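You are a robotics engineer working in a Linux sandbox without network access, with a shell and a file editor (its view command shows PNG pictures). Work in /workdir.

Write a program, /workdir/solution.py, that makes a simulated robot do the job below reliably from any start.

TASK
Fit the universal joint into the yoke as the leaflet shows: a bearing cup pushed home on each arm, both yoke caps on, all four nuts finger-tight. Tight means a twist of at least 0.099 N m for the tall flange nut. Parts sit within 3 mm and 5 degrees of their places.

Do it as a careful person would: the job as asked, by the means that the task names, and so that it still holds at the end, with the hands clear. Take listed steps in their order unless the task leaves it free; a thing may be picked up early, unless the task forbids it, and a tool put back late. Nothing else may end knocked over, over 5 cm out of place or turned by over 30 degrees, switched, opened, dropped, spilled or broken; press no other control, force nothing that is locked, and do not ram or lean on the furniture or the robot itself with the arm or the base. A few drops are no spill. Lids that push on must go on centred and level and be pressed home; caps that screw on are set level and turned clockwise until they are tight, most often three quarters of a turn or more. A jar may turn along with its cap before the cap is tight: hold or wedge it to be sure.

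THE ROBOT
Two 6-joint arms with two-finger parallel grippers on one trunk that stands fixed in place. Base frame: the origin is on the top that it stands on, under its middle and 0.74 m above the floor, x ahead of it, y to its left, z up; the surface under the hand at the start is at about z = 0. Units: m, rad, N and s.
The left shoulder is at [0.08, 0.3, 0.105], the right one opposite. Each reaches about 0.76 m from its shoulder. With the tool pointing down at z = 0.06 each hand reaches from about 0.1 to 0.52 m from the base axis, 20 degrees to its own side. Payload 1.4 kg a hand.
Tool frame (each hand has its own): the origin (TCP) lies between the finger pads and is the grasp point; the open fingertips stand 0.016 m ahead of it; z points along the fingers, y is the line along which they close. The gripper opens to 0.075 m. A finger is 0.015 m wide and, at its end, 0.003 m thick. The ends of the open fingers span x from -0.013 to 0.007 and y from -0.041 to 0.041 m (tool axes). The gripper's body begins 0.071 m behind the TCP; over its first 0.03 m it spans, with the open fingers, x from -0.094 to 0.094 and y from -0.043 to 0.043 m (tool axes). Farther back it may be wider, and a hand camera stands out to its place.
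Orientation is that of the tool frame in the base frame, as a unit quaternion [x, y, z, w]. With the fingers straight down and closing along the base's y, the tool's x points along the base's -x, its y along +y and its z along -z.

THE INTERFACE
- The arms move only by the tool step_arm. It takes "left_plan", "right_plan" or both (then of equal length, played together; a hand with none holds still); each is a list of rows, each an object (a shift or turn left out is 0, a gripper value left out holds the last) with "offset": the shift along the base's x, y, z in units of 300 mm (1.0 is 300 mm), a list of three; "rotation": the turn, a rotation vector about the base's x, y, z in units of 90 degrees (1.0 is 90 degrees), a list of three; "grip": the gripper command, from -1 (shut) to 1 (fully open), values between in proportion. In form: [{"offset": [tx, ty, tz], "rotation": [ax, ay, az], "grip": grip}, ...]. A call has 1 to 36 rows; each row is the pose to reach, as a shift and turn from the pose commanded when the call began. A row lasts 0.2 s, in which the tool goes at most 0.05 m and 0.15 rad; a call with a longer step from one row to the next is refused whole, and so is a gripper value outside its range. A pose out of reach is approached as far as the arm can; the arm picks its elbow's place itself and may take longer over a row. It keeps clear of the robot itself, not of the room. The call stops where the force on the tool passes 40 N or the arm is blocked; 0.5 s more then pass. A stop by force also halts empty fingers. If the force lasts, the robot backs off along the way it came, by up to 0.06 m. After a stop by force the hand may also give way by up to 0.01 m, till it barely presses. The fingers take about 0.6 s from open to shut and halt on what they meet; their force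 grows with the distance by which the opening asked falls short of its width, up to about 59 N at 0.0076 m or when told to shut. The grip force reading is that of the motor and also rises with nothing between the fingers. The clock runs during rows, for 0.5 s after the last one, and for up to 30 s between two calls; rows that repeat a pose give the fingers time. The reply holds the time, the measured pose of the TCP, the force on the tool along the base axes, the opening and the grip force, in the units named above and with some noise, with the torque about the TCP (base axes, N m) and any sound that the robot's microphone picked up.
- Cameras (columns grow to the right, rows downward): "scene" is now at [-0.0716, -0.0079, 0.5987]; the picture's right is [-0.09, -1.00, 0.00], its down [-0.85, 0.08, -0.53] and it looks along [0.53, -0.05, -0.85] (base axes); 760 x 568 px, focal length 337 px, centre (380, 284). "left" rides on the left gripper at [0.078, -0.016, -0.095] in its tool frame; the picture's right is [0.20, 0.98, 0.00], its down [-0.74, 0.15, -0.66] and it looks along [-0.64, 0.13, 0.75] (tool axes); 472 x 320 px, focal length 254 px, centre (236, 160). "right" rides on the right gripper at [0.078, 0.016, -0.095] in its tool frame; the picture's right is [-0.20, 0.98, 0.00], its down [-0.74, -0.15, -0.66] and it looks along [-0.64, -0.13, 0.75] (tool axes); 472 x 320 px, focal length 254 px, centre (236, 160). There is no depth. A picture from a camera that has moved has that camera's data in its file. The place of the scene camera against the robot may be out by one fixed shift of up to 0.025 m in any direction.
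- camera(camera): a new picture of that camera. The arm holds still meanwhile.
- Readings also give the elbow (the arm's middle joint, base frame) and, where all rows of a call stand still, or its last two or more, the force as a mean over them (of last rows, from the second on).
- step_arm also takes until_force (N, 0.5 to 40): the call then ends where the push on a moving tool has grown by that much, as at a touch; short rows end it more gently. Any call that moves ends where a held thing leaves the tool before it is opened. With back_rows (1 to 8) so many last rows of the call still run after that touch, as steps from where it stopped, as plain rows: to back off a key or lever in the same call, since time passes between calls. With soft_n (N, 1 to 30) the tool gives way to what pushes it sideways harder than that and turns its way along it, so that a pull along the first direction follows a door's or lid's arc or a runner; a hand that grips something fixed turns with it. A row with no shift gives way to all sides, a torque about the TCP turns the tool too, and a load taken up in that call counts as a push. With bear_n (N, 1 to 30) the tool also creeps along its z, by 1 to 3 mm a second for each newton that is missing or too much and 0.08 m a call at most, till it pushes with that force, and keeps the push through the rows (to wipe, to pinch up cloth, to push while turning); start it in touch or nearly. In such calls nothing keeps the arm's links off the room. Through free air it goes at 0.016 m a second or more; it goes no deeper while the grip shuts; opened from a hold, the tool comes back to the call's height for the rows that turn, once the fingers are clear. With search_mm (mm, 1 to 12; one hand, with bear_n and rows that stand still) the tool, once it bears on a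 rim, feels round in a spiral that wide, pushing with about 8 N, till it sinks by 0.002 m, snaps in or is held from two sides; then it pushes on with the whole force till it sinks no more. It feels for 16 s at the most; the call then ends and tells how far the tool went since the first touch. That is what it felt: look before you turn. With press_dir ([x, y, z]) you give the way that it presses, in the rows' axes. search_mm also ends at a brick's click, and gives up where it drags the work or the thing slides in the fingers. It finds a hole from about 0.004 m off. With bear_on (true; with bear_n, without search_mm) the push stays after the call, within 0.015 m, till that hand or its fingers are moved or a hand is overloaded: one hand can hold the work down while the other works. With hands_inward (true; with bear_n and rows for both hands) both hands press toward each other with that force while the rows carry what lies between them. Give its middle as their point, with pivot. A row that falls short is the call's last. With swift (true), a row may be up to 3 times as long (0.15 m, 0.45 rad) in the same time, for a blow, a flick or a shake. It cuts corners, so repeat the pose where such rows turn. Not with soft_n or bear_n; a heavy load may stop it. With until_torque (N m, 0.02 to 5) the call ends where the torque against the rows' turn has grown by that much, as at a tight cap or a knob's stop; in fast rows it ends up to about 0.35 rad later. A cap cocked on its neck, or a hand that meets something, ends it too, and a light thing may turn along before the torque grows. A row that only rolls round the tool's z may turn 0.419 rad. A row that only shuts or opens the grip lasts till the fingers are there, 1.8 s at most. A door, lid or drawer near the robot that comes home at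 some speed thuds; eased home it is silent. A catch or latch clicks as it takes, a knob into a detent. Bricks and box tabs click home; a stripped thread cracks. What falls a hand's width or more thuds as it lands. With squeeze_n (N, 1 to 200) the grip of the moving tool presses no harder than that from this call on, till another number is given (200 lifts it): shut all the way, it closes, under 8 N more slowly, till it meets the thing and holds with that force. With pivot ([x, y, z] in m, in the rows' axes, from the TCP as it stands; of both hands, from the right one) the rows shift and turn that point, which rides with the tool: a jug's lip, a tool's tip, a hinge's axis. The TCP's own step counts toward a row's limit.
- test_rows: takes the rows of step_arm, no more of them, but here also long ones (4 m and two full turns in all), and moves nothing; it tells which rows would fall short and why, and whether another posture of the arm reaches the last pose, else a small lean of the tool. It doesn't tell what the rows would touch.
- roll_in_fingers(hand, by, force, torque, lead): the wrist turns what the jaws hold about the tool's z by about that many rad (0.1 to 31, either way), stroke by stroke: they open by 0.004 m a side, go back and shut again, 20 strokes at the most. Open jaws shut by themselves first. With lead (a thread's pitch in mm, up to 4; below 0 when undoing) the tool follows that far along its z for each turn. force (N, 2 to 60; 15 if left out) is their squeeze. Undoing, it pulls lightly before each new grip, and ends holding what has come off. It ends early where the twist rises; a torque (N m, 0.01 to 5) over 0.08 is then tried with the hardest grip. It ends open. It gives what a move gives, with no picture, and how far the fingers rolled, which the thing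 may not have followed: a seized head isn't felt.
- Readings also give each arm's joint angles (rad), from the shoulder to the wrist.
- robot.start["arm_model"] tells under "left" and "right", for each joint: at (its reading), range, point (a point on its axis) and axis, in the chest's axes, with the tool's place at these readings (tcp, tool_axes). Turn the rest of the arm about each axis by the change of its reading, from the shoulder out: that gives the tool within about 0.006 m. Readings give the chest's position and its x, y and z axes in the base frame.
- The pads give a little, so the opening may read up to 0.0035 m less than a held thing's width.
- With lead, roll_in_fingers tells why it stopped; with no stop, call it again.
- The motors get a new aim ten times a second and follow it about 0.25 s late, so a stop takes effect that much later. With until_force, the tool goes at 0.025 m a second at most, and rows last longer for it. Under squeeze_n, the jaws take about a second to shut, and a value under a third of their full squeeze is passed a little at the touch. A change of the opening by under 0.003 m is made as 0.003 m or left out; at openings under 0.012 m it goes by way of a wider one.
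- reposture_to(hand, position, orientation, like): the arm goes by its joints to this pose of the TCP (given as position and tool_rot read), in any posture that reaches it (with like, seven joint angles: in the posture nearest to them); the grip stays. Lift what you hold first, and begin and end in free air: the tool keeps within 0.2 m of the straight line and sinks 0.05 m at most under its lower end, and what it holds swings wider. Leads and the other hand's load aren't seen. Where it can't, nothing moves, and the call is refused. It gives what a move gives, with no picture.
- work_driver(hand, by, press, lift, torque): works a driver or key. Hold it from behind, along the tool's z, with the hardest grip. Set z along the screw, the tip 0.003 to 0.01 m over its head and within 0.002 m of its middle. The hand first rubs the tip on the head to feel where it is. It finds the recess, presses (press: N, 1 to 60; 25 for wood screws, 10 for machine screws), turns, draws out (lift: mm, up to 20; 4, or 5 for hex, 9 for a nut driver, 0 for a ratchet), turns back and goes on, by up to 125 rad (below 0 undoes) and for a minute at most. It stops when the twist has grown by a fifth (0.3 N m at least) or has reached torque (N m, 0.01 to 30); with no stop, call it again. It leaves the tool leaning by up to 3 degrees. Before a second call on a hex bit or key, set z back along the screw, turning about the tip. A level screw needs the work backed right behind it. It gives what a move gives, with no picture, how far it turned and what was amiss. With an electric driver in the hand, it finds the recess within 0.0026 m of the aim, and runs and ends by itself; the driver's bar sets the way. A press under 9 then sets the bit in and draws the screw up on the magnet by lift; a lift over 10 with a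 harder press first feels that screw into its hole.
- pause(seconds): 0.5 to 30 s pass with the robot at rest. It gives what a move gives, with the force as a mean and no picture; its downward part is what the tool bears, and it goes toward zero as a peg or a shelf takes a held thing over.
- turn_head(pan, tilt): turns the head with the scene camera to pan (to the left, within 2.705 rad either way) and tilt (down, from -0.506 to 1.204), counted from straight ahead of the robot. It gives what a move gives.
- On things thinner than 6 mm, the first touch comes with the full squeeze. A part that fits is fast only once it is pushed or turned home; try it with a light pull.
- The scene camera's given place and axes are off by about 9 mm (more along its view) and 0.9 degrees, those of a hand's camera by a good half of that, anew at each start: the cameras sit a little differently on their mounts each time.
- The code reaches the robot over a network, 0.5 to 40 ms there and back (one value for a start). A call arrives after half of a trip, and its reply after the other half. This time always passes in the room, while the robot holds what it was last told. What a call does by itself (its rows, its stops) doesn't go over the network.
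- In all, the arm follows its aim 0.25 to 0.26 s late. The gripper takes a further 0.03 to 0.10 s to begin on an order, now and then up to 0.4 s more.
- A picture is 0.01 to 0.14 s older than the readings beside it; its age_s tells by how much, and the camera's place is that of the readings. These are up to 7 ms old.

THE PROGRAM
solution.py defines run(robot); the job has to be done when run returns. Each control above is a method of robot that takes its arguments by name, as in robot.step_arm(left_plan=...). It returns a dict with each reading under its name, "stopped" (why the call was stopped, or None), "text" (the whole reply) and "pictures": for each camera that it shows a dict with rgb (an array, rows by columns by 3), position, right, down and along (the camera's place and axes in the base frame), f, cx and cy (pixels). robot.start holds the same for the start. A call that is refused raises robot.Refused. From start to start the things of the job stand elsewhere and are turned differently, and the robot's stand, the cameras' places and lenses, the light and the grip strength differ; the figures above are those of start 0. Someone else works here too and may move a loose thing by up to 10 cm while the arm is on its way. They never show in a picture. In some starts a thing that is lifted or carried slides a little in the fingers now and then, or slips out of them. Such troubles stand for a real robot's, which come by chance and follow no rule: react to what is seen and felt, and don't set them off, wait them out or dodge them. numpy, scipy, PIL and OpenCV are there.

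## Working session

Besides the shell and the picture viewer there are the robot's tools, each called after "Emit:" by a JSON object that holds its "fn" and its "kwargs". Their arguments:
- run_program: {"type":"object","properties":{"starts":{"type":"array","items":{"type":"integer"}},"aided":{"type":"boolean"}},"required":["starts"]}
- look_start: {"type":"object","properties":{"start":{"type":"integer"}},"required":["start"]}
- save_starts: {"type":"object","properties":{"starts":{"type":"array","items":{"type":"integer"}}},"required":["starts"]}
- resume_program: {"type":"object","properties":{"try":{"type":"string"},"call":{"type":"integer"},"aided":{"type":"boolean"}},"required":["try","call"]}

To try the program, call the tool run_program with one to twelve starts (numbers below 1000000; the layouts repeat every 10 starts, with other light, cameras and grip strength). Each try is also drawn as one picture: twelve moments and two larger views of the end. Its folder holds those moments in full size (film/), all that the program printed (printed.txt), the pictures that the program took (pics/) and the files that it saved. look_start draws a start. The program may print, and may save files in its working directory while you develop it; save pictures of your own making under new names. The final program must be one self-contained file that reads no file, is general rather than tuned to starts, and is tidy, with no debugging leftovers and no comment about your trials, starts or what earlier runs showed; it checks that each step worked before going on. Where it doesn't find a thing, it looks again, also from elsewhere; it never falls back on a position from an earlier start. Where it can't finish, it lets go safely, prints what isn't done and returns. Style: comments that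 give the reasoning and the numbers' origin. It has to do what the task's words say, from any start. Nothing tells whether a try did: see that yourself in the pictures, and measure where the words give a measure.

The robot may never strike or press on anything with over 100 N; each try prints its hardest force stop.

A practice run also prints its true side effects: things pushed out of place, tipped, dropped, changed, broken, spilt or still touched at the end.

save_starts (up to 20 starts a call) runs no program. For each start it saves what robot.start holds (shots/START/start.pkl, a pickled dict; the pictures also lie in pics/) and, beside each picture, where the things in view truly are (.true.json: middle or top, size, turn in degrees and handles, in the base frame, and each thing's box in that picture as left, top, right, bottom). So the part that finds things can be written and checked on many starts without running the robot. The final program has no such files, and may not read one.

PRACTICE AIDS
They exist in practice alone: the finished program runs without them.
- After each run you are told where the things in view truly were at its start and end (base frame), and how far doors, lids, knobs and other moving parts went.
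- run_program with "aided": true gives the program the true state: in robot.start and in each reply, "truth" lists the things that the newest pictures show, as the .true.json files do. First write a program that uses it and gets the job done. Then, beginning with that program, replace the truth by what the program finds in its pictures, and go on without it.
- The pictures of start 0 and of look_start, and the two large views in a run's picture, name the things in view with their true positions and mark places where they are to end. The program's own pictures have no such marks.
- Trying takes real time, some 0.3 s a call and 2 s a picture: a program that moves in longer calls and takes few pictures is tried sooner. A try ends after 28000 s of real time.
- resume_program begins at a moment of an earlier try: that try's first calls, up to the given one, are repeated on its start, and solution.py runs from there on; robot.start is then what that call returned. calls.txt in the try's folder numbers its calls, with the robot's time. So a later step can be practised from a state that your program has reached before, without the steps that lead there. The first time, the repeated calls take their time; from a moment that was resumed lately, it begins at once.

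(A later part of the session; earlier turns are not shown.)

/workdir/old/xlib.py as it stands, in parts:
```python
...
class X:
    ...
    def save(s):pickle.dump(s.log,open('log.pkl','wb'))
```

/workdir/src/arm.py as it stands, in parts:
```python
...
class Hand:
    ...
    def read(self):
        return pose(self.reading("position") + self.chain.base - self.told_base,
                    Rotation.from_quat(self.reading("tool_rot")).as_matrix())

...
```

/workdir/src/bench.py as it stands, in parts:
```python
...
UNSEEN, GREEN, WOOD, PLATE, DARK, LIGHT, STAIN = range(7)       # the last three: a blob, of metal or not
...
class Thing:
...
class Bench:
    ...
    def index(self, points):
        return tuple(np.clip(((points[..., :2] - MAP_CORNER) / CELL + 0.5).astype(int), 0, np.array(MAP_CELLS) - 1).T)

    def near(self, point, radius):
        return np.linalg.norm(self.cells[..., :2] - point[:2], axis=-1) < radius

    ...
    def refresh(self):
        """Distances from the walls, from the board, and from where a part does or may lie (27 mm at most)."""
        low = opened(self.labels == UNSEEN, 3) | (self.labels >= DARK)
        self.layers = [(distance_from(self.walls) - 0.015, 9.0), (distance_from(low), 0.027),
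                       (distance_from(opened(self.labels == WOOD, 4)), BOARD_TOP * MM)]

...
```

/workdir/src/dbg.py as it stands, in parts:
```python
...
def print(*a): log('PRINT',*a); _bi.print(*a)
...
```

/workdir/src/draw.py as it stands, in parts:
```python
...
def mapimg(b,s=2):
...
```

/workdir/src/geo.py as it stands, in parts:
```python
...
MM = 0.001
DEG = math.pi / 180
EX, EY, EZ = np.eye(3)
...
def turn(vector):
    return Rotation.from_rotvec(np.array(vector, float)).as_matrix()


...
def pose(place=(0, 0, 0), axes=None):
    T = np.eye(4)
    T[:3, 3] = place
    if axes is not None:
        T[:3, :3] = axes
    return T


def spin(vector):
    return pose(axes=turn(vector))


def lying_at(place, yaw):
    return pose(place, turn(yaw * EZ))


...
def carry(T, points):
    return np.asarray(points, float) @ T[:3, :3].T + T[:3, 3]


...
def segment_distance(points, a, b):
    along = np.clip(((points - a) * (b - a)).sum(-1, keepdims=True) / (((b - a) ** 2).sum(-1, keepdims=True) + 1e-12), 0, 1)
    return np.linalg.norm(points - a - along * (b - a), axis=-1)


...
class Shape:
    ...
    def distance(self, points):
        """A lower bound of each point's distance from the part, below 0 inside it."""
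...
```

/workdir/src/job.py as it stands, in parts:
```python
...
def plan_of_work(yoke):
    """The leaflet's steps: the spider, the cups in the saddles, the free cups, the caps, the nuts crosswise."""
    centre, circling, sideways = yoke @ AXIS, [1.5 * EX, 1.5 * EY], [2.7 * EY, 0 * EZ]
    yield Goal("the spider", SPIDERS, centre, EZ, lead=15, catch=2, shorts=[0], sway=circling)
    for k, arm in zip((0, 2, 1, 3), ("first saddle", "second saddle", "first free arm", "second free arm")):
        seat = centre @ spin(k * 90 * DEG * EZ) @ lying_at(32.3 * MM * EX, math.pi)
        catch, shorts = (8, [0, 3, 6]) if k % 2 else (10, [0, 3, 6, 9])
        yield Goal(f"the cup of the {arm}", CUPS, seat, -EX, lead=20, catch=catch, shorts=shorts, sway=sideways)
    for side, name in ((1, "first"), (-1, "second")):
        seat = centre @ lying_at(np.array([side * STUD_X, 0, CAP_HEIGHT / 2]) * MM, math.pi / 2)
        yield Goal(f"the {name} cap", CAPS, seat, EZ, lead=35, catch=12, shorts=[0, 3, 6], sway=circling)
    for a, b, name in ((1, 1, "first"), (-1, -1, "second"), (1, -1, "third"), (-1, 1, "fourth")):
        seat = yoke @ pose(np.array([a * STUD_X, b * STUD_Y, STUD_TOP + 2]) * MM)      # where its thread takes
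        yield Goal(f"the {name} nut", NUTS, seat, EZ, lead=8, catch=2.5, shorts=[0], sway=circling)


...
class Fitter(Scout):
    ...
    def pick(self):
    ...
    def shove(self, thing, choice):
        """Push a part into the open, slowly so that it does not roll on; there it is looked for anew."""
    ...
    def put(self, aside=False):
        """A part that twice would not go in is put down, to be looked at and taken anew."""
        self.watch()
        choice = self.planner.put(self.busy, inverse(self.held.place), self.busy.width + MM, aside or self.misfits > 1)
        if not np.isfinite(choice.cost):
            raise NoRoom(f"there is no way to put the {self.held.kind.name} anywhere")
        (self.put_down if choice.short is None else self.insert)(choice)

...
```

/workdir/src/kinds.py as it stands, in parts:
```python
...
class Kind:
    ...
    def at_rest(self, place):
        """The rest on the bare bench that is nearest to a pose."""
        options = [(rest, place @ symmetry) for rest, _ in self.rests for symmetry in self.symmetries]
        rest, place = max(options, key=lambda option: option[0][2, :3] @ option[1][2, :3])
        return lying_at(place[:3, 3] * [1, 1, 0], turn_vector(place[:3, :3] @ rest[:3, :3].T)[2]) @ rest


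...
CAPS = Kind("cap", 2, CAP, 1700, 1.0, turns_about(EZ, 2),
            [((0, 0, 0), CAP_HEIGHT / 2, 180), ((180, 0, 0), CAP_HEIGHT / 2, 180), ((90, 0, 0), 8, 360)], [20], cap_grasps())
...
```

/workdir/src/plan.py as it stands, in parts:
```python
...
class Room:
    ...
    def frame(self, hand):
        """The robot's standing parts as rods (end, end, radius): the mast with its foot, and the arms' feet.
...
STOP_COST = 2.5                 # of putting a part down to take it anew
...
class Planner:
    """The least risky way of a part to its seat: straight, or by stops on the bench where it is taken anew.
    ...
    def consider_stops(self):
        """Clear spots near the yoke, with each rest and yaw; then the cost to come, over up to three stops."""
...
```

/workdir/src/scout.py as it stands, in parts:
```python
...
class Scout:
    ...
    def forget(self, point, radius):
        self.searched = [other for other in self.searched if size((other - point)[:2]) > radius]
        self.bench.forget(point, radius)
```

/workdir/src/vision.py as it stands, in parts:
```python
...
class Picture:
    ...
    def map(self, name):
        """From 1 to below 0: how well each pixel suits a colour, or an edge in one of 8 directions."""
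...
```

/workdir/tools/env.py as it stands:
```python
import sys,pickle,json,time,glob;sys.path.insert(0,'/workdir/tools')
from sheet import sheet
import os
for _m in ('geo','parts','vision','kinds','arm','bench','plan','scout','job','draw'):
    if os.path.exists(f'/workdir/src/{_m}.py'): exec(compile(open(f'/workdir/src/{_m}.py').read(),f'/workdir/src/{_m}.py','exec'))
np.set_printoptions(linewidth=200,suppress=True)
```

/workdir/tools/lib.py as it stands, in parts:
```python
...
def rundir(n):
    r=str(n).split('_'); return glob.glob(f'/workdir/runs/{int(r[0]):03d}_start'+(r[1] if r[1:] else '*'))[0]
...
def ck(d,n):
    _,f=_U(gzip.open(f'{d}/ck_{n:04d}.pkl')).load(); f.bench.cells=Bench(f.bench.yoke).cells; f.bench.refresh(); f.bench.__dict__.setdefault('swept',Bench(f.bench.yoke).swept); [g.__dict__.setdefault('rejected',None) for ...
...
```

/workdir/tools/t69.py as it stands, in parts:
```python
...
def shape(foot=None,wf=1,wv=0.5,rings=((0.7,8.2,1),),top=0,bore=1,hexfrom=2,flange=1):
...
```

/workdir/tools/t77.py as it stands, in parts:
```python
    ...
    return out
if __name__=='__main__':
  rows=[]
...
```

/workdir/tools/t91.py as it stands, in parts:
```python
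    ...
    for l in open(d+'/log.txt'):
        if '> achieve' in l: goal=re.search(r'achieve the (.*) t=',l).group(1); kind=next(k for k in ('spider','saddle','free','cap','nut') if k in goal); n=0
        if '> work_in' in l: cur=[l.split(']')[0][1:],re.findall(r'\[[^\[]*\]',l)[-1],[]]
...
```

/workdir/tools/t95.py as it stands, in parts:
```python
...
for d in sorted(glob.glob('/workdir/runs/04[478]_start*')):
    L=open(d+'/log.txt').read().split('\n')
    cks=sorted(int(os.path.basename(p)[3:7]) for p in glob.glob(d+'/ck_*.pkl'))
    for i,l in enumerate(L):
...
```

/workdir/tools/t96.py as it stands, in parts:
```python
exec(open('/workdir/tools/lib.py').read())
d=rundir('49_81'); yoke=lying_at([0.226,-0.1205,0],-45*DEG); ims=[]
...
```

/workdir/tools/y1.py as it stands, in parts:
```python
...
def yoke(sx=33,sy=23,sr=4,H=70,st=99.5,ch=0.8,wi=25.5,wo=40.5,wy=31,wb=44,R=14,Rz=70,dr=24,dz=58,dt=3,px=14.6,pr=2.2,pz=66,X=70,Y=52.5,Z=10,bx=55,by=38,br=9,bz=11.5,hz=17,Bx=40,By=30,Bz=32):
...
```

View /workdir/v/a.png

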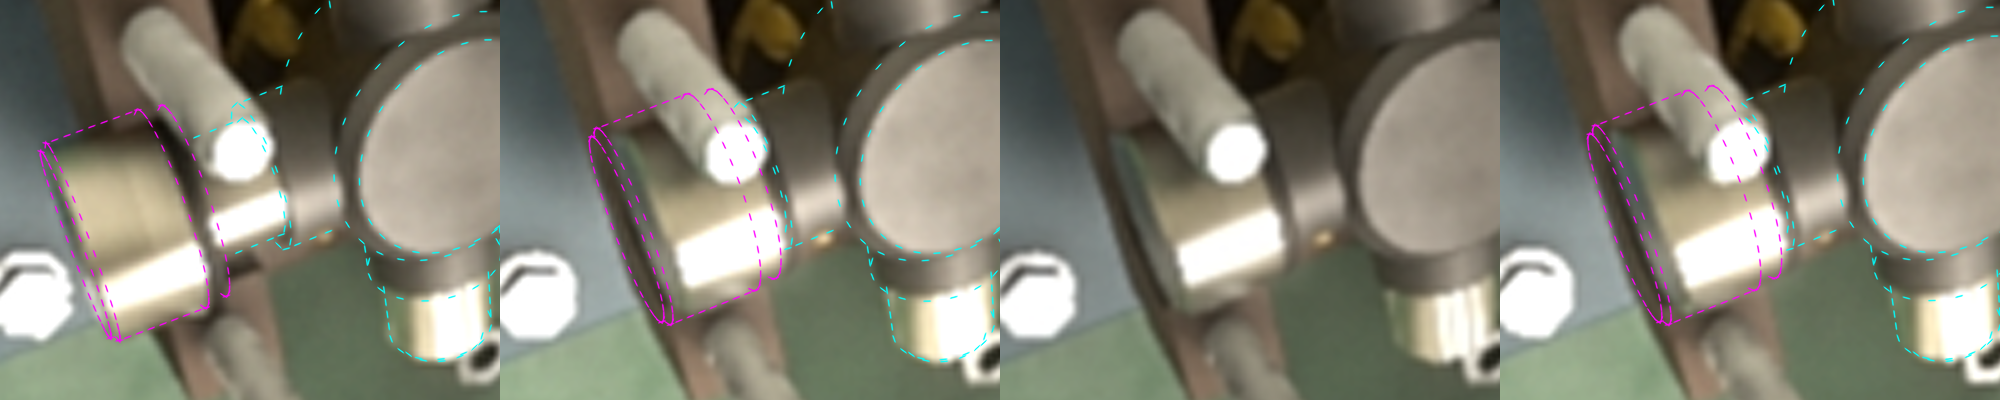

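```bash
cd /workdir && ls runs/049_start83/pics/*.png | wc -l && python3 - <<'EOF'
from PIL import Image,ImageDraw
import glob,json,os
import numpy as np
fs=sorted(glob.glob('runs/049_start83/pics/*.png'),key=lambda p:int(os.path.basename(p).split('_')[0]))
print(os.path.basename(fs[-1]))
sel=fs[-48:]
S=Image.new('RGB',(8*236,6*160))
for i,p in enumerate(sel):
    im=Image.open(p).convert('RGB').resize((236,160),Image.BICUBIC).point(lambda v:min(255,int(v*1.3))); ImageDraw.Draw(im).text((2,2),os.path.basename(p)[:-4],fill='yellow'); S.paste(im,(i%8*236,i//8*160))
S.save('v/a.png')
EOF
```

```text
486
1387_right.png
```

View /workdir/v/a.png

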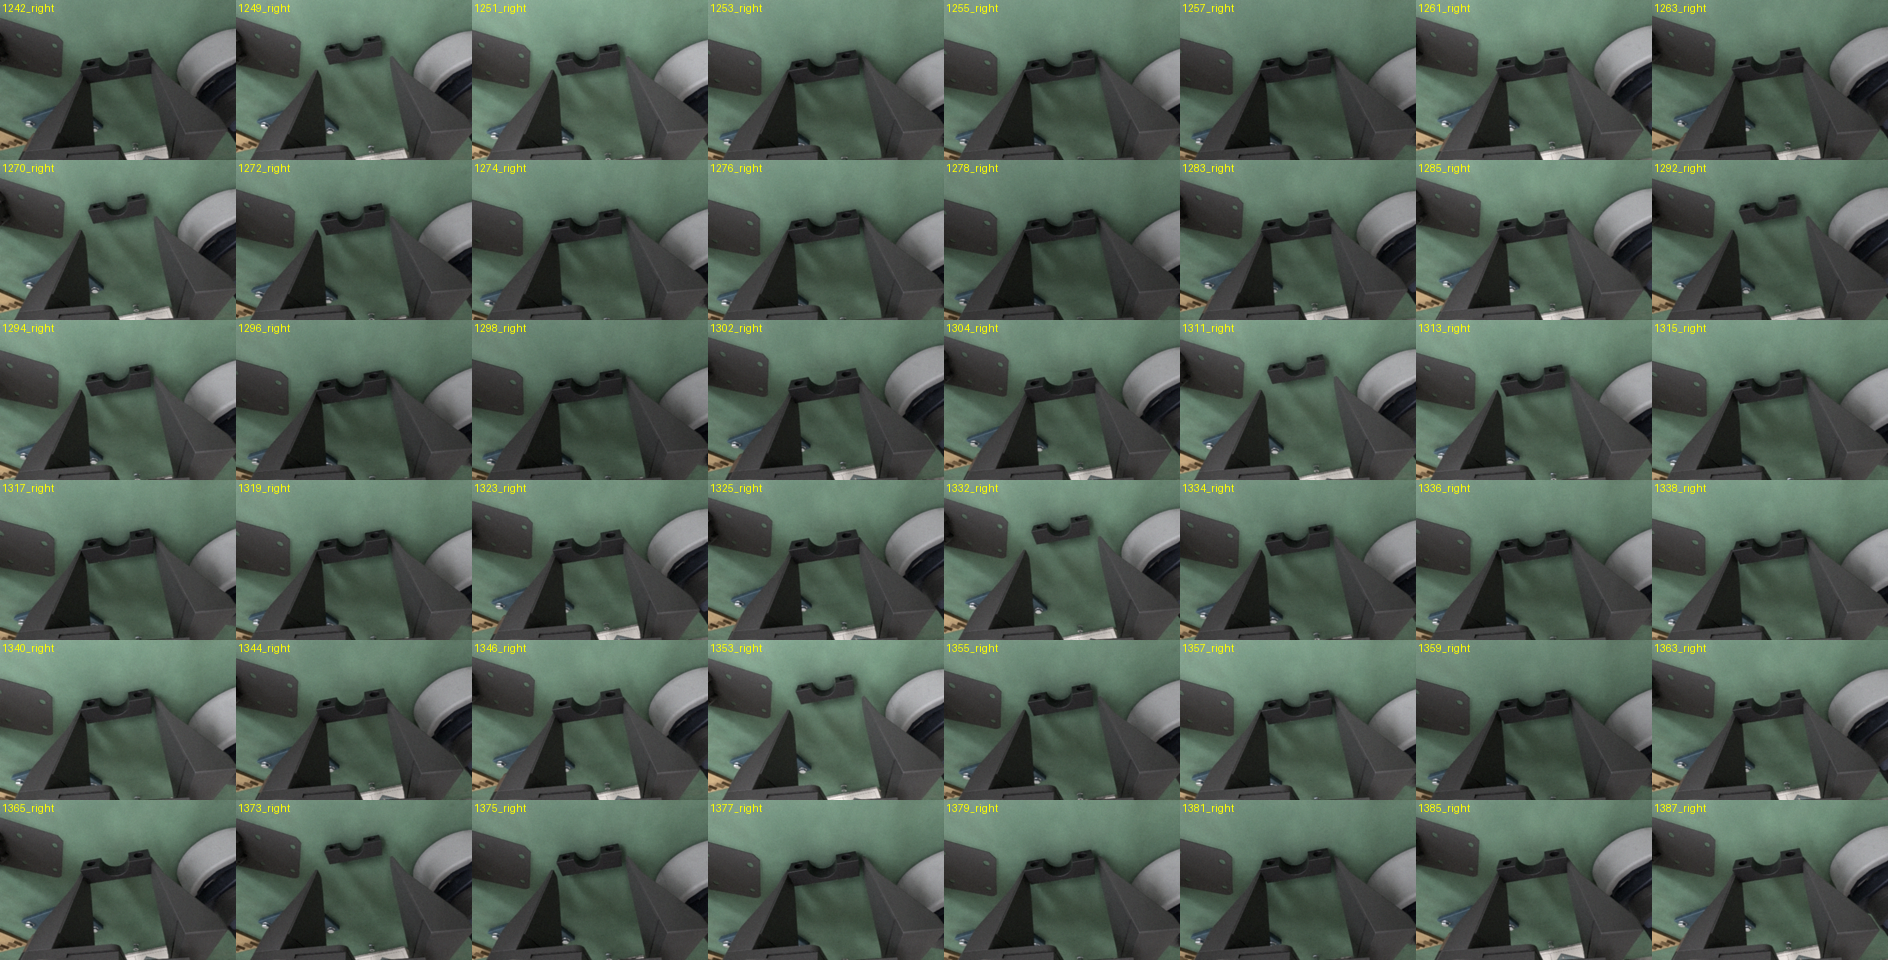

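```bash
cd /workdir && nproc && free -g | head -2 && cat > tools/t97.py <<'EOF'
# offline walk of the planner: random poses of a part, ideal execution. usage: t97.py kinds n seed
exec(open('/workdir/tools/lib.py').read())
import multiprocessing as mp, re, collections
RUNS=['48_70','48_61','48_62','48_63','48_64','48_65','48_66','48_67','48_68','48_69']
NAMES={'cup':['the cup of the second saddle','the cup of the second free arm'],'cap':['the second cap'],'nut':['the third nut'],'spider':['the spider']}
def state(run,name):
    d=rundir(run); L=open(d+'/log.txt').read().split('\n')
    i=next(i for i,l in enumerate(L) if '> achieve '+name in l); n=next(int(l[1:l.index(']')]) for l in L[i:] if '> put t=' in l)
    f=ck(d,n); f.held=None
    last=ck(d,max(int(os.path.basename(p)[3:7]) for p in glob.glob(d+'/ck_*.pkl')))
    for h,o in zip(f.hands,last.hands): h.calibrated=True; h.errors=o.errors; h.chain.base=o.chain.base; h.play=np.zeros(6)
    f.room.failures=[]; f.room.stoppages=[]
    return f
def walk(f,place,verbose=False,rng=None):
    kind=f.goal.kind; th=Thing(kind,place); P=None; path=[]; cramped=0; base=list(f.bench.loose)
    for step in range(14):
        f.room.leeway=min(0.6*cramped,3)*MM
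        P=P or Planner(f.room,f.goal,f.seat); f.bench.loose=base+[th]
        c=P.pick(th)
        if c.cost>2*STOP_COST+2: c=P.shove(th,c)
        if not np.isfinite(c.cost):
            path.append('x'); cramped+=1; P=None
            if cramped>5: break
            continue
        if c.grasp is None: path.append('s'); th=Thing(kind,pose(c.short)@th.place); continue
        f.bench.loose=base
        g=c.grasp@pose(rng.normal(size=3)*[0.7,0,0.7]*MM)@spin(rng.normal()*1.5*DEG*EY)
        c2=P.put(c.hand,g,c.width,False)
        if verbose: print(f'   pick {c.hand.side} {c.cost:.1f} w{c.width} grasp{p6(c.grasp)} -> put {c2.cost:.1f}',p6(c2.place) if c2.place is not None else None,c2.short)
        if not np.isfinite(c2.cost): path.append('!'); break
        if c2.short is not None: path.append(c.hand.side[0].upper()); f.bench.loose=base; return ''.join(path),True
        path.append(c.hand.side[0]); th=Thing(kind,kind.at_rest(c2.place))
    f.bench.loose=base
    return ''.join(path),False
def job(a):
    run,name,count,seed=a; f=state(run,name); kind=f.goal.kind; rng=np.random.default_rng(seed+int(run[-2:])); out=[]
    while len(out)<count:
        r=rng.uniform(0.07,0.3); p=f.bench.yoke[:3,3]+r*turn(rng.uniform(0,6.283)*EZ)@EX
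        rest=kind.looks[rng.integers(len(kind.looks))][0]; T=lying_at(p*[1,1,0],rng.uniform(0,6.283))@rest
        pts=np.maximum(carry(T,kind.shape.corners),(-9,-9,0.006))
        if f.bench.labels[f.bench.index(p[None])][0]!=GREEN or f.bench.distance(pts).min()<0.002: continue
        if min(segment_distance(pts,a,b).min()-r for a,b,r in f.room.frame(f.hands[0]))<0: continue
        t=time.process_time(); path,ok=walk(f,T,rng=np.random.default_rng(len(out))); out.append((run,name,len(out),T,path,ok,time.process_time()-t))
    return out
if __name__=='__main__':
    jobs=[(r,n,int(sys.argv[2]),int(sys.argv[3])) for k in sys.argv[1].split(',') for n in NAMES[k] for r in RUNS]
    with mp.Pool(int(os.environ.get('J',4))) as pool: res=sum(pool.map(job,jobs,1),[])
    pickle.dump(res,open(f'/workdir/v/walk_{sys.argv[1]}.pkl','wb'))
    for name in dict.fromkeys(r[1] for r in res):
        R=[r for r in res if r[1]==name]; print(name,'ok',sum(r[5] for r in R),'of',len(R),'lengths',sorted(collections.Counter(len(r[4]) for r in R).items()),f'cpu {np.mean([r[6] for r in R]):.1f}')
        for r in R:
            if not r[5] or len(r[4])>4: print('   ',r[0],r[2],p6(r[3]),r[4])
EOF
export OMP_NUM_THREADS=1 OPENBLAS_NUM_THREADS=1; time python3 tools/t97.py cap 12 0
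```

```text
2
               total        used        free      shared  buff/cache   available
Mem:               3           0           3           0           0           3
the second cap ok 119 of 120 lengths [(1, 45), (2, 45), (3, 20), (4, 6), (5, 1), (6, 2), (7, 1)] cpu 1.7
    48_70 11 [352.3 -152.9 9.5 179.6 -11.8 -0.0] srrrrlL
    48_62 3 [251.5 -211.6 8.0 76.8 -55.9 -55.9] xxxxxx
    48_65 11 [428.7 -230.5 9.5 49.2 173.1 0.0] rrrrR
    48_68 11 [150.9 -187.8 9.5 87.2 -157.4 -0.0] slllrR
real	1m48.742s
user	3m27.602s
sys	0m1.741s
```

```bash
cd /workdir && cat > tools/t98.py <<'EOF'
src=open('/workdir/tools/t97.py').read().split("if __name__")[0]; exec(src)
for run in ('48_63','48_73'):
    f=state(run,'the second cap'); sh=f.bench.yoke[:3,3]-[0.227,-0.191,0]
    for yaw in (-60,120,30,-150):
        T=lying_at(np.array([0.016,-0.138,0])+sh,yaw*DEG)@CAPS.rests[2][0]
        print(run,yaw,walk(f,T,yaw in(30,-150) and run=='48_63',np.random.default_rng(0)))
cv2.imwrite('/workdir/v/a.png',mapimg(f.bench)[0:660,50:950,::-1])
EOF
python3 tools/t98.py
```

```text
48_63 -60 ('rL', True)
48_63 120 ('L', True)
   pick left 5.7 w0.066 grasp[0.0 13.0 1.3 61.9 61.9 -73.7] -> put 4.6 [76.0 -88.0 8.0 69.3 69.3 69.3] None
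   pick left 1.7 w0.066 grasp[0.0 12.7 3.3 90.7 90.7 -52.4] -> put 0.4 [0.0 0.0 0.0 0.0 0.0 0.0] 0.0
48_63 30 ('lL', True)
   pick left 5.6 w0.066 grasp[0.0 13.0 -1.3 76.6 -76.6 64.3] -> put 4.6 [172.0 8.0 8.0 52.4 90.7 90.7] None
   pick left 1.7 w0.066 grasp[0.0 12.7 3.3 90.7 90.7 -52.4] -> put 0.4 [0.0 0.0 0.0 0.0 0.0 0.0] 0.0
48_63 -150 ('lL', True)
48_73 -60 ('rL', True)
48_73 120 ('L', True)
48_73 30 ('lL', True)
48_73 -150 ('lL', True)
```

```bash
cd /workdir && sed -n 1,10p src/bench.py && sed -n 35,218p src/bench.py
```

```text
# ---------------------------------------------------------------- the bench

CELL = 0.004
MAP_CORNER, MAP_CELLS = np.array([-0.5, -1.0]), (350, 500)      # all that the arms can reach
UNSEEN, GREEN, WOOD, PLATE, DARK, LIGHT, STAIN = range(7)       # the last three: a blob, of metal or not
AXIS = pose(AXIS_HEIGHT * MM * EZ)


def settled(place, before):
    """A part that has slid and turned on the bench to about this place has kept its height and its tilt."""
    step = gap(before, place)
    return nudged(before, step * [1, 1, 0, 0, 0, 1])


class Thing:
    def __init__(self, kind, place):
        self.kind, self.place = kind, place


class Bench:
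    """What stands and lies round the robot, as the pictures have shown it.

    All places count from the yoke as the scene camera first showed it; each hand is tied to that.
    """

    def __init__(self, yoke):
        self.yoke, self.leaflet = yoke, []
        self.fitted, self.loose = [], []        # things in the yoke, and those that were seen from close by
        self.firm = []                          # fitted things that have no play left: they are marks, like the yoke
        self.cells = np.dstack([*(np.indices(MAP_CELLS) * CELL + MAP_CORNER[:, None, None]),
                                np.full(MAP_CELLS, BOARD_TOP * MM)])
        self.labels = np.full(MAP_CELLS, UNSEEN, np.uint8)
        self.top, self.walls = np.ones(MAP_CELLS, bool), np.zeros(MAP_CELLS, bool)
        self.swept = {kind: np.zeros(MAP_CELLS, np.uint8) for kind in KINDS}       # how often it was sought there in vain
        self.layers = []

    def index(self, points):
        return tuple(np.clip(((points[..., :2] - MAP_CORNER) / CELL + 0.5).astype(int), 0, np.array(MAP_CELLS) - 1).T)

    def near(self, point, radius):
        return np.linalg.norm(self.cells[..., :2] - point[:2], axis=-1) < radius

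    def assembly(self, without=None):
        return [(YOKE, self.yoke)] + [(thing.kind.shape, thing.place) for thing in self.fitted if thing is not without]

    def sample(self, picture, image):
        """An image's value at each cell; 0 where the cell is out of view or seen too flatly."""
        offsets = self.cells - picture.camera[:3, 3]
        values = cv2.remap(image.astype(np.uint8), picture.project(self.cells).astype(np.float32), None, cv2.INTER_NEAREST)
        return values * (np.linalg.norm(offsets, axis=-1) < -2.6 * offsets[..., 2]) * (offsets @ picture.camera[:3, 2] > 0.02)

    # ---- tall things

    def gather(self, pictures, test, hidden, robot):
        """For each cell: 1 where a test of its pixel holds, -1 where it does not, 0 where no picture shows it."""
        found = np.zeros(MAP_CELLS, np.uint8)
        for picture in pictures:
            values = self.sample(picture, (1 + test(picture)) * ~picture.cover(hidden, 0.012, robot))
            found = np.where(found > 0, found, values)
        return np.array([0, -1, 1], np.float32)[found]

    def find_leaflet(self, pictures, robot):
        """Its foot is a straight edge, 420 mm long, that faces the yoke and has bench past both ends."""
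        bare = self.gather(pictures, lambda picture: picture.map("ground") > -0.2, self.assembly(), robot)
        around, best = self.cells[..., :2] - self.yoke[:2, 3], 0.5
        away, window = np.linalg.norm(around, axis=-1), np.dstack(np.indices((131, 131)) - 65) * CELL / MM
        for yaw in np.arange(-180, 0, 2) * DEG:
            u, v = np.moveaxis(window @ turn(yaw * EZ)[:2, :2], 2, 0)
            zones = [(abs(u) < 205) & (abs(v - 14) < 12), (abs(u) < 205) & (abs(v + 14) < 12),
                     (abs(abs(u) - 228) < 14) & (abs(v - 10) < 8)]
            kernel = sum(share * zone / zone.sum() for share, zone in zip((-0.4, 0.3, 0.3), zones))
            scores = cv2.filter2D(bare, -1, kernel) * (away < 0.42) * (around @ turn(yaw * EZ)[:2, 1] > 0.7 * away)
            if scores.max() > best:
                best, foot = scores.max(), self.cells[np.unravel_index(scores.argmax(), MAP_CELLS)] * [1, 1, 0]
                self.leaflet = [(LEAFLET, lying_at(foot, yaw) @ pose(-LEAFLET.corners[:, 1].min() * EY))]

    def find_walls(self, pictures, robot):
        """Whatever else is wide and pale is taken to be tall. The floor is browner than the walls."""
        def is_pale(picture):
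            tint = cv2.blur(picture.tint, (7, 7))
            return (np.abs(tint[..., 0] - 0.08) < 0.115) & (tint[..., 1] < -0.12) & (picture.light > 0.45)

        green = opened(self.gather(pictures, lambda picture: picture.like("green") > 0.5, self.leaflet, robot) > 0, 8)
        outline = cv2.convexHull(cv2.findNonZero(green.astype(np.uint8)))
        self.top = cv2.fillConvexPoly(np.zeros(MAP_CELLS, np.uint8), outline, 1) > 0
        pale = self.gather(pictures, is_pale, self.assembly() + self.leaflet, robot)
        beyond = nearest_value(pale, (pale != 0) & ~grown(self.top, 5)) > 0
        self.walls = opened(np.where(self.top, pale > 0, beyond), 16)
        self.refresh()

    # ---- low things

    def chart(self, picture):
        """Enter what a picture shows: bare bench, and blobs small enough to be a part."""
        grounds = np.array([picture.like("green", 1.3), picture.like("wood"), picture.like("blue")])
        labels = (GREEN + grounds.argmax(0)).astype(np.uint8)
        # Bright metal mirrors the colour it lies on, but it stands out from the light around it.
        pixels_a_mm = picture.f * MM / picture.camera[2, 3]
        usual = cv2.medianBlur(np.clip(picture.light * 80, 0, 255).astype(np.uint8), 2 * int(20 * pixels_a_mm) + 1) / 80
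        odd = (grounds.max(0) < 0.3) | (picture.light < 0.3) | (np.abs(picture.light - usual) > 0.3 * usual + 0.05)
        stroke = max(2, int(2.5 * pixels_a_mm))
        odd = ~opened(~opened(odd, 2), stroke)
        upper = Shape()
        upper.pieces = YOKE.pieces[1:]      # a part may lie on the plate
        hidden = picture.cover([(upper, self.yoke)] + self.assembly()[1:], 0.002) | picture.cover(self.leaflet, 0.006)
        known = picture.cover([(thing.kind.shape, thing.place) for thing in self.loose], 0.006)
        cut = picture.cover(picture.fingers(), 0.002)
        cut[:2], cut[-2:], cut[:, :2], cut[:, -2:] = True, True, True, True
        count, blobs, boxes, middles = cv2.connectedComponentsWithStats(
            opened(odd & ~hidden & ~known & ~cut, stroke + 1).astype(np.uint8))
        depths = carry(inverse(picture.camera), picture.on_level(middles, 0.008))[:, 2]
        unsure = boxes[:, 2:4].max(1) * depths / picture.f > 0.11      # the spider is the widest part, 77 mm
        unsure[blobs[grown(cut, 2)]], unsure[0] = True, False
        # From close by even a nut shows some 20 square mm of plain grey; from afar its colour runs with the bench's.
        grey = np.bincount(blobs.ravel(), (picture.like("grey") > 0.5).ravel()) * (depths / picture.f) ** 2
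        metal = (grey > 10 * MM * MM) | (depths > 0.35)
        labels[blobs > 0] = np.where(metal[blobs], np.where(picture.light < 0.75, DARK, LIGHT), STAIN)[blobs > 0]
        labels[hidden | known | cut | grown(unsure[blobs], stroke)] = UNSEEN
        seen = self.sample(picture, labels)
        self.labels = np.where(seen > 0, seen, self.labels)
        self.refresh()

    def clear_round(self, thing):
        """From now on the thing's own shape stands for it, and for its blob."""
        close = self.near(thing.place[:3, 3], thing.kind.shape.reach + 0.03)
        close[close] = thing.kind.shape.distance(carry(inverse(thing.place), self.cells[close])) < 0.02
        self.labels[close] = nearest_value(self.labels, np.isin(self.labels, (GREEN, WOOD, PLATE)))[close]
        self.refresh()

    def enter(self, thing):
        if thing:
            self.loose = [other for other in self.loose if size((other.place - thing.place)[:3, 3]) > 0.012] + [thing]
            self.clear_round(thing)

    def known(self, kind):
        return [thing for thing in self.loose if thing.kind is kind]

    def forget(self, point, radius):
        """What lies there is no longer known; the board is taken to be where it was."""
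        self.labels[self.near(point, radius) & (self.labels != WOOD)] = UNSEEN
        for counts in self.swept.values():
            counts[self.near(point, radius)] = 0
        dropped = [thing for thing in self.loose if size((thing.place[:3, 3] - point)[:2]) < radius + thing.kind.shape.reach]
        for thing in dropped:
            self.labels[self.near(thing.place[:3, 3], thing.kind.shape.reach)] = UNSEEN
            self.loose.remove(thing)
        self.refresh()

    def hiding_places(self, kind, hint):
        """Points where a part may lie without a blob, and what speaks against each.

        The likeliest are those that no picture has shown, and for a cup the board, which it mirrors.
        """
        likely = opened((self.labels == UNSEEN) | ((self.labels == WOOD) & (kind is CUPS)), 4)
        points = self.cells[::4, ::4][(self.top & ~self.walls)[::4, ::4]]
        for shape, place in self.assembly() + self.leaflet:
            points = points[shape.distance(carry(inverse(place), points + 0.004 * EZ)) > 0.006]
        return zip(points, np.where(likely[self.index(points)], 1.3, 2.5) + 2 * np.linalg.norm(points - hint, axis=1))

    def refresh(self):
        """Distances from the walls, from the board, and from where a part does or may lie (27 mm at most)."""
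        low = opened(self.labels == UNSEEN, 3) | (self.labels >= DARK)
        self.layers = [(distance_from(self.walls) - 0.015, 9.0), (distance_from(low), 0.027),
                       (distance_from(opened(self.labels == WOOD, 4)), BOARD_TOP * MM)]

    def footing(self, picture, shape, place):
        """A part's pose moved along the line of sight to the height of what shows round its foot."""
        ray, lowest = (place - picture.camera)[:3, 3], carry(place, shape.corners)[:, 2].min()
        moved = {top: pose(ray * (top * MM - lowest) / ray[2]) @ place for top in (0, BOARD_TOP, PLATE_TOP)}
        if (np.abs((inverse(self.yoke) @ moved[PLATE_TOP])[:2, 3]) < YOKE.pieces[0][0].max(0)[:2] + MM).all():
            return moved[PLATE_TOP]
        ring = circle([*moved[BOARD_TOP][:2, 3], BOARD_TOP * MM], EZ, shape.reach + MM, 48)
        x, y = picture.project(ring[picture.visible(ring, self.assembly() + [(shape, moved[BOARD_TOP])])]).astype(int).T
        return moved[BOARD_TOP if picture.like("wood")[y, x].sum() > picture.like("green")[y, x].sum() else 0]

    def blobs(self):
        """Each blob's middle, and the labels of its cells."""
        count, blobs = cv2.connectedComponents(grown((self.labels >= DARK) & self.top, 1).astype(np.uint8))
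        for k in range(1, count):
            cells = (blobs == k) & (self.labels >= DARK)
            if cells.sum() >= 4:
                yield self.cells[cells].mean(0), self.labels[cells]

    def glimpses(self, kind):
        """Each blob's middle, and how unlike that kind of part it is in size and shade."""
        for middle, labels in self.blobs():
            light = np.mean(labels == LIGHT)
            shade = light if kind is CAPS else max(0.0, 1 - 4 * light)
            if (labels == STAIN).all():
                shade = 0.3 if kind is CUPS else 1.6        # a cup may mirror the board all over
            yield middle, abs(math.log(len(labels) * CELL ** 2 / kind.area)) + 1.5 * shade
```

```bash
cd /workdir && cat > tools/t98.py <<'EOF'
src=open('/workdir/tools/t97.py').read().split("if __name__")[0]; exec(src)
ims=[]
for run in ('48_63','48_73'):
  for centre in ([0.1,-0.1,0],[0.15,0.0,0],[0.05,-0.15,0]):
    f=state(run,'the second cap'); sh=f.bench.yoke[:3,3]-[0.227,-0.191,0]
    keep=f.bench.labels.copy(); f.bench.forget(np.array(centre),0.14); m=f.bench.near(np.array([0.016,-0.138,0]),0.1); f.bench.labels[m]=keep[m]; f.bench.refresh()
    for yaw in (30,-150):
        T=lying_at(np.array([0.016,-0.138,0])+sh,yaw*DEG)@CAPS.rests[2][0]
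        print(run,centre,yaw,walk(f,T,False,np.random.default_rng(0)))
    P=Planner(f.room,f.goal,f.seat); P.consider_stops(); im=np.ascontiguousarray(mapimg(f.bench)); 
    if len(ims)<2: ims.append(im[0:660,50:950]); print(np.round(P.spots[:,:2]*1e3).astype(int).tolist())
Image.fromarray(np.hstack(ims)).save('/workdir/v/a.png')
EOF
python3 tools/t98.py
```

```text
48_63 [0.1, -0.1, 0] 30 ('llllllllllllll', False)
48_63 [0.1, -0.1, 0] -150 ('llllllllllllll', False)
[[316, -88], [364, -88], [172, -328], [316, -40], [28, -136], [460, -232], [220, 56], [-20, -184], [-20, -136], [508, -232], [172, 104], [-68, -184], [124, 104], [-68, -136], [-68, -232], [556, -232], [76, 104], [220, 152], [220, -520], [268, -520], [172, 152], [316, -520], [124, 152], [-116, -184], [-116, -136], [364, -520], [604, -232], [-116, -88], [76, 152], [220, 200], [268, 200], [-116, -40], [268, -568], [172, 200], [316, -568], [28, 152]]
48_63 [0.15, 0.0, 0] 30 ('llllllllllllll', False)
48_63 [0.15, 0.0, 0] -150 ('llllrrrrrrrrrr', False)
[[172, -280], [364, -88], [172, -328], [28, -136], [460, -232], [-20, -184], [-20, -136], [508, -232], [-68, -184], [-68, -136], [-68, -232], [556, -232], [-68, -88], [220, -520], [268, -520], [316, -520], [-116, -184], [-116, -136], [364, -520], [604, -232], [-116, -88], [220, 200], [268, 200], [-116, -40], [268, -568], [172, 200], [316, -568], [-116, 8], [364, -568], [-164, -136], [604, -376], [652, -232], [-164, -88], [-68, 104], [412, -568], [-20, 152]]
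48_63 [0.05, -0.15, 0] 30 ('lL', True)
48_63 [0.05, -0.15, 0] -150 ('lL', True)
48_73 [0.1, -0.1, 0] 30 ('lL', True)
48_73 [0.1, -0.1, 0] -150 ('lL', True)
48_73 [0.15, 0.0, 0] 30 ('llL', True)
48_73 [0.15, 0.0, 0] -150 ('lL', True)
48_73 [0.05, -0.15, 0] 30 ('lL', True)
48_73 [0.05, -0.15, 0] -150 ('lL', True)
```

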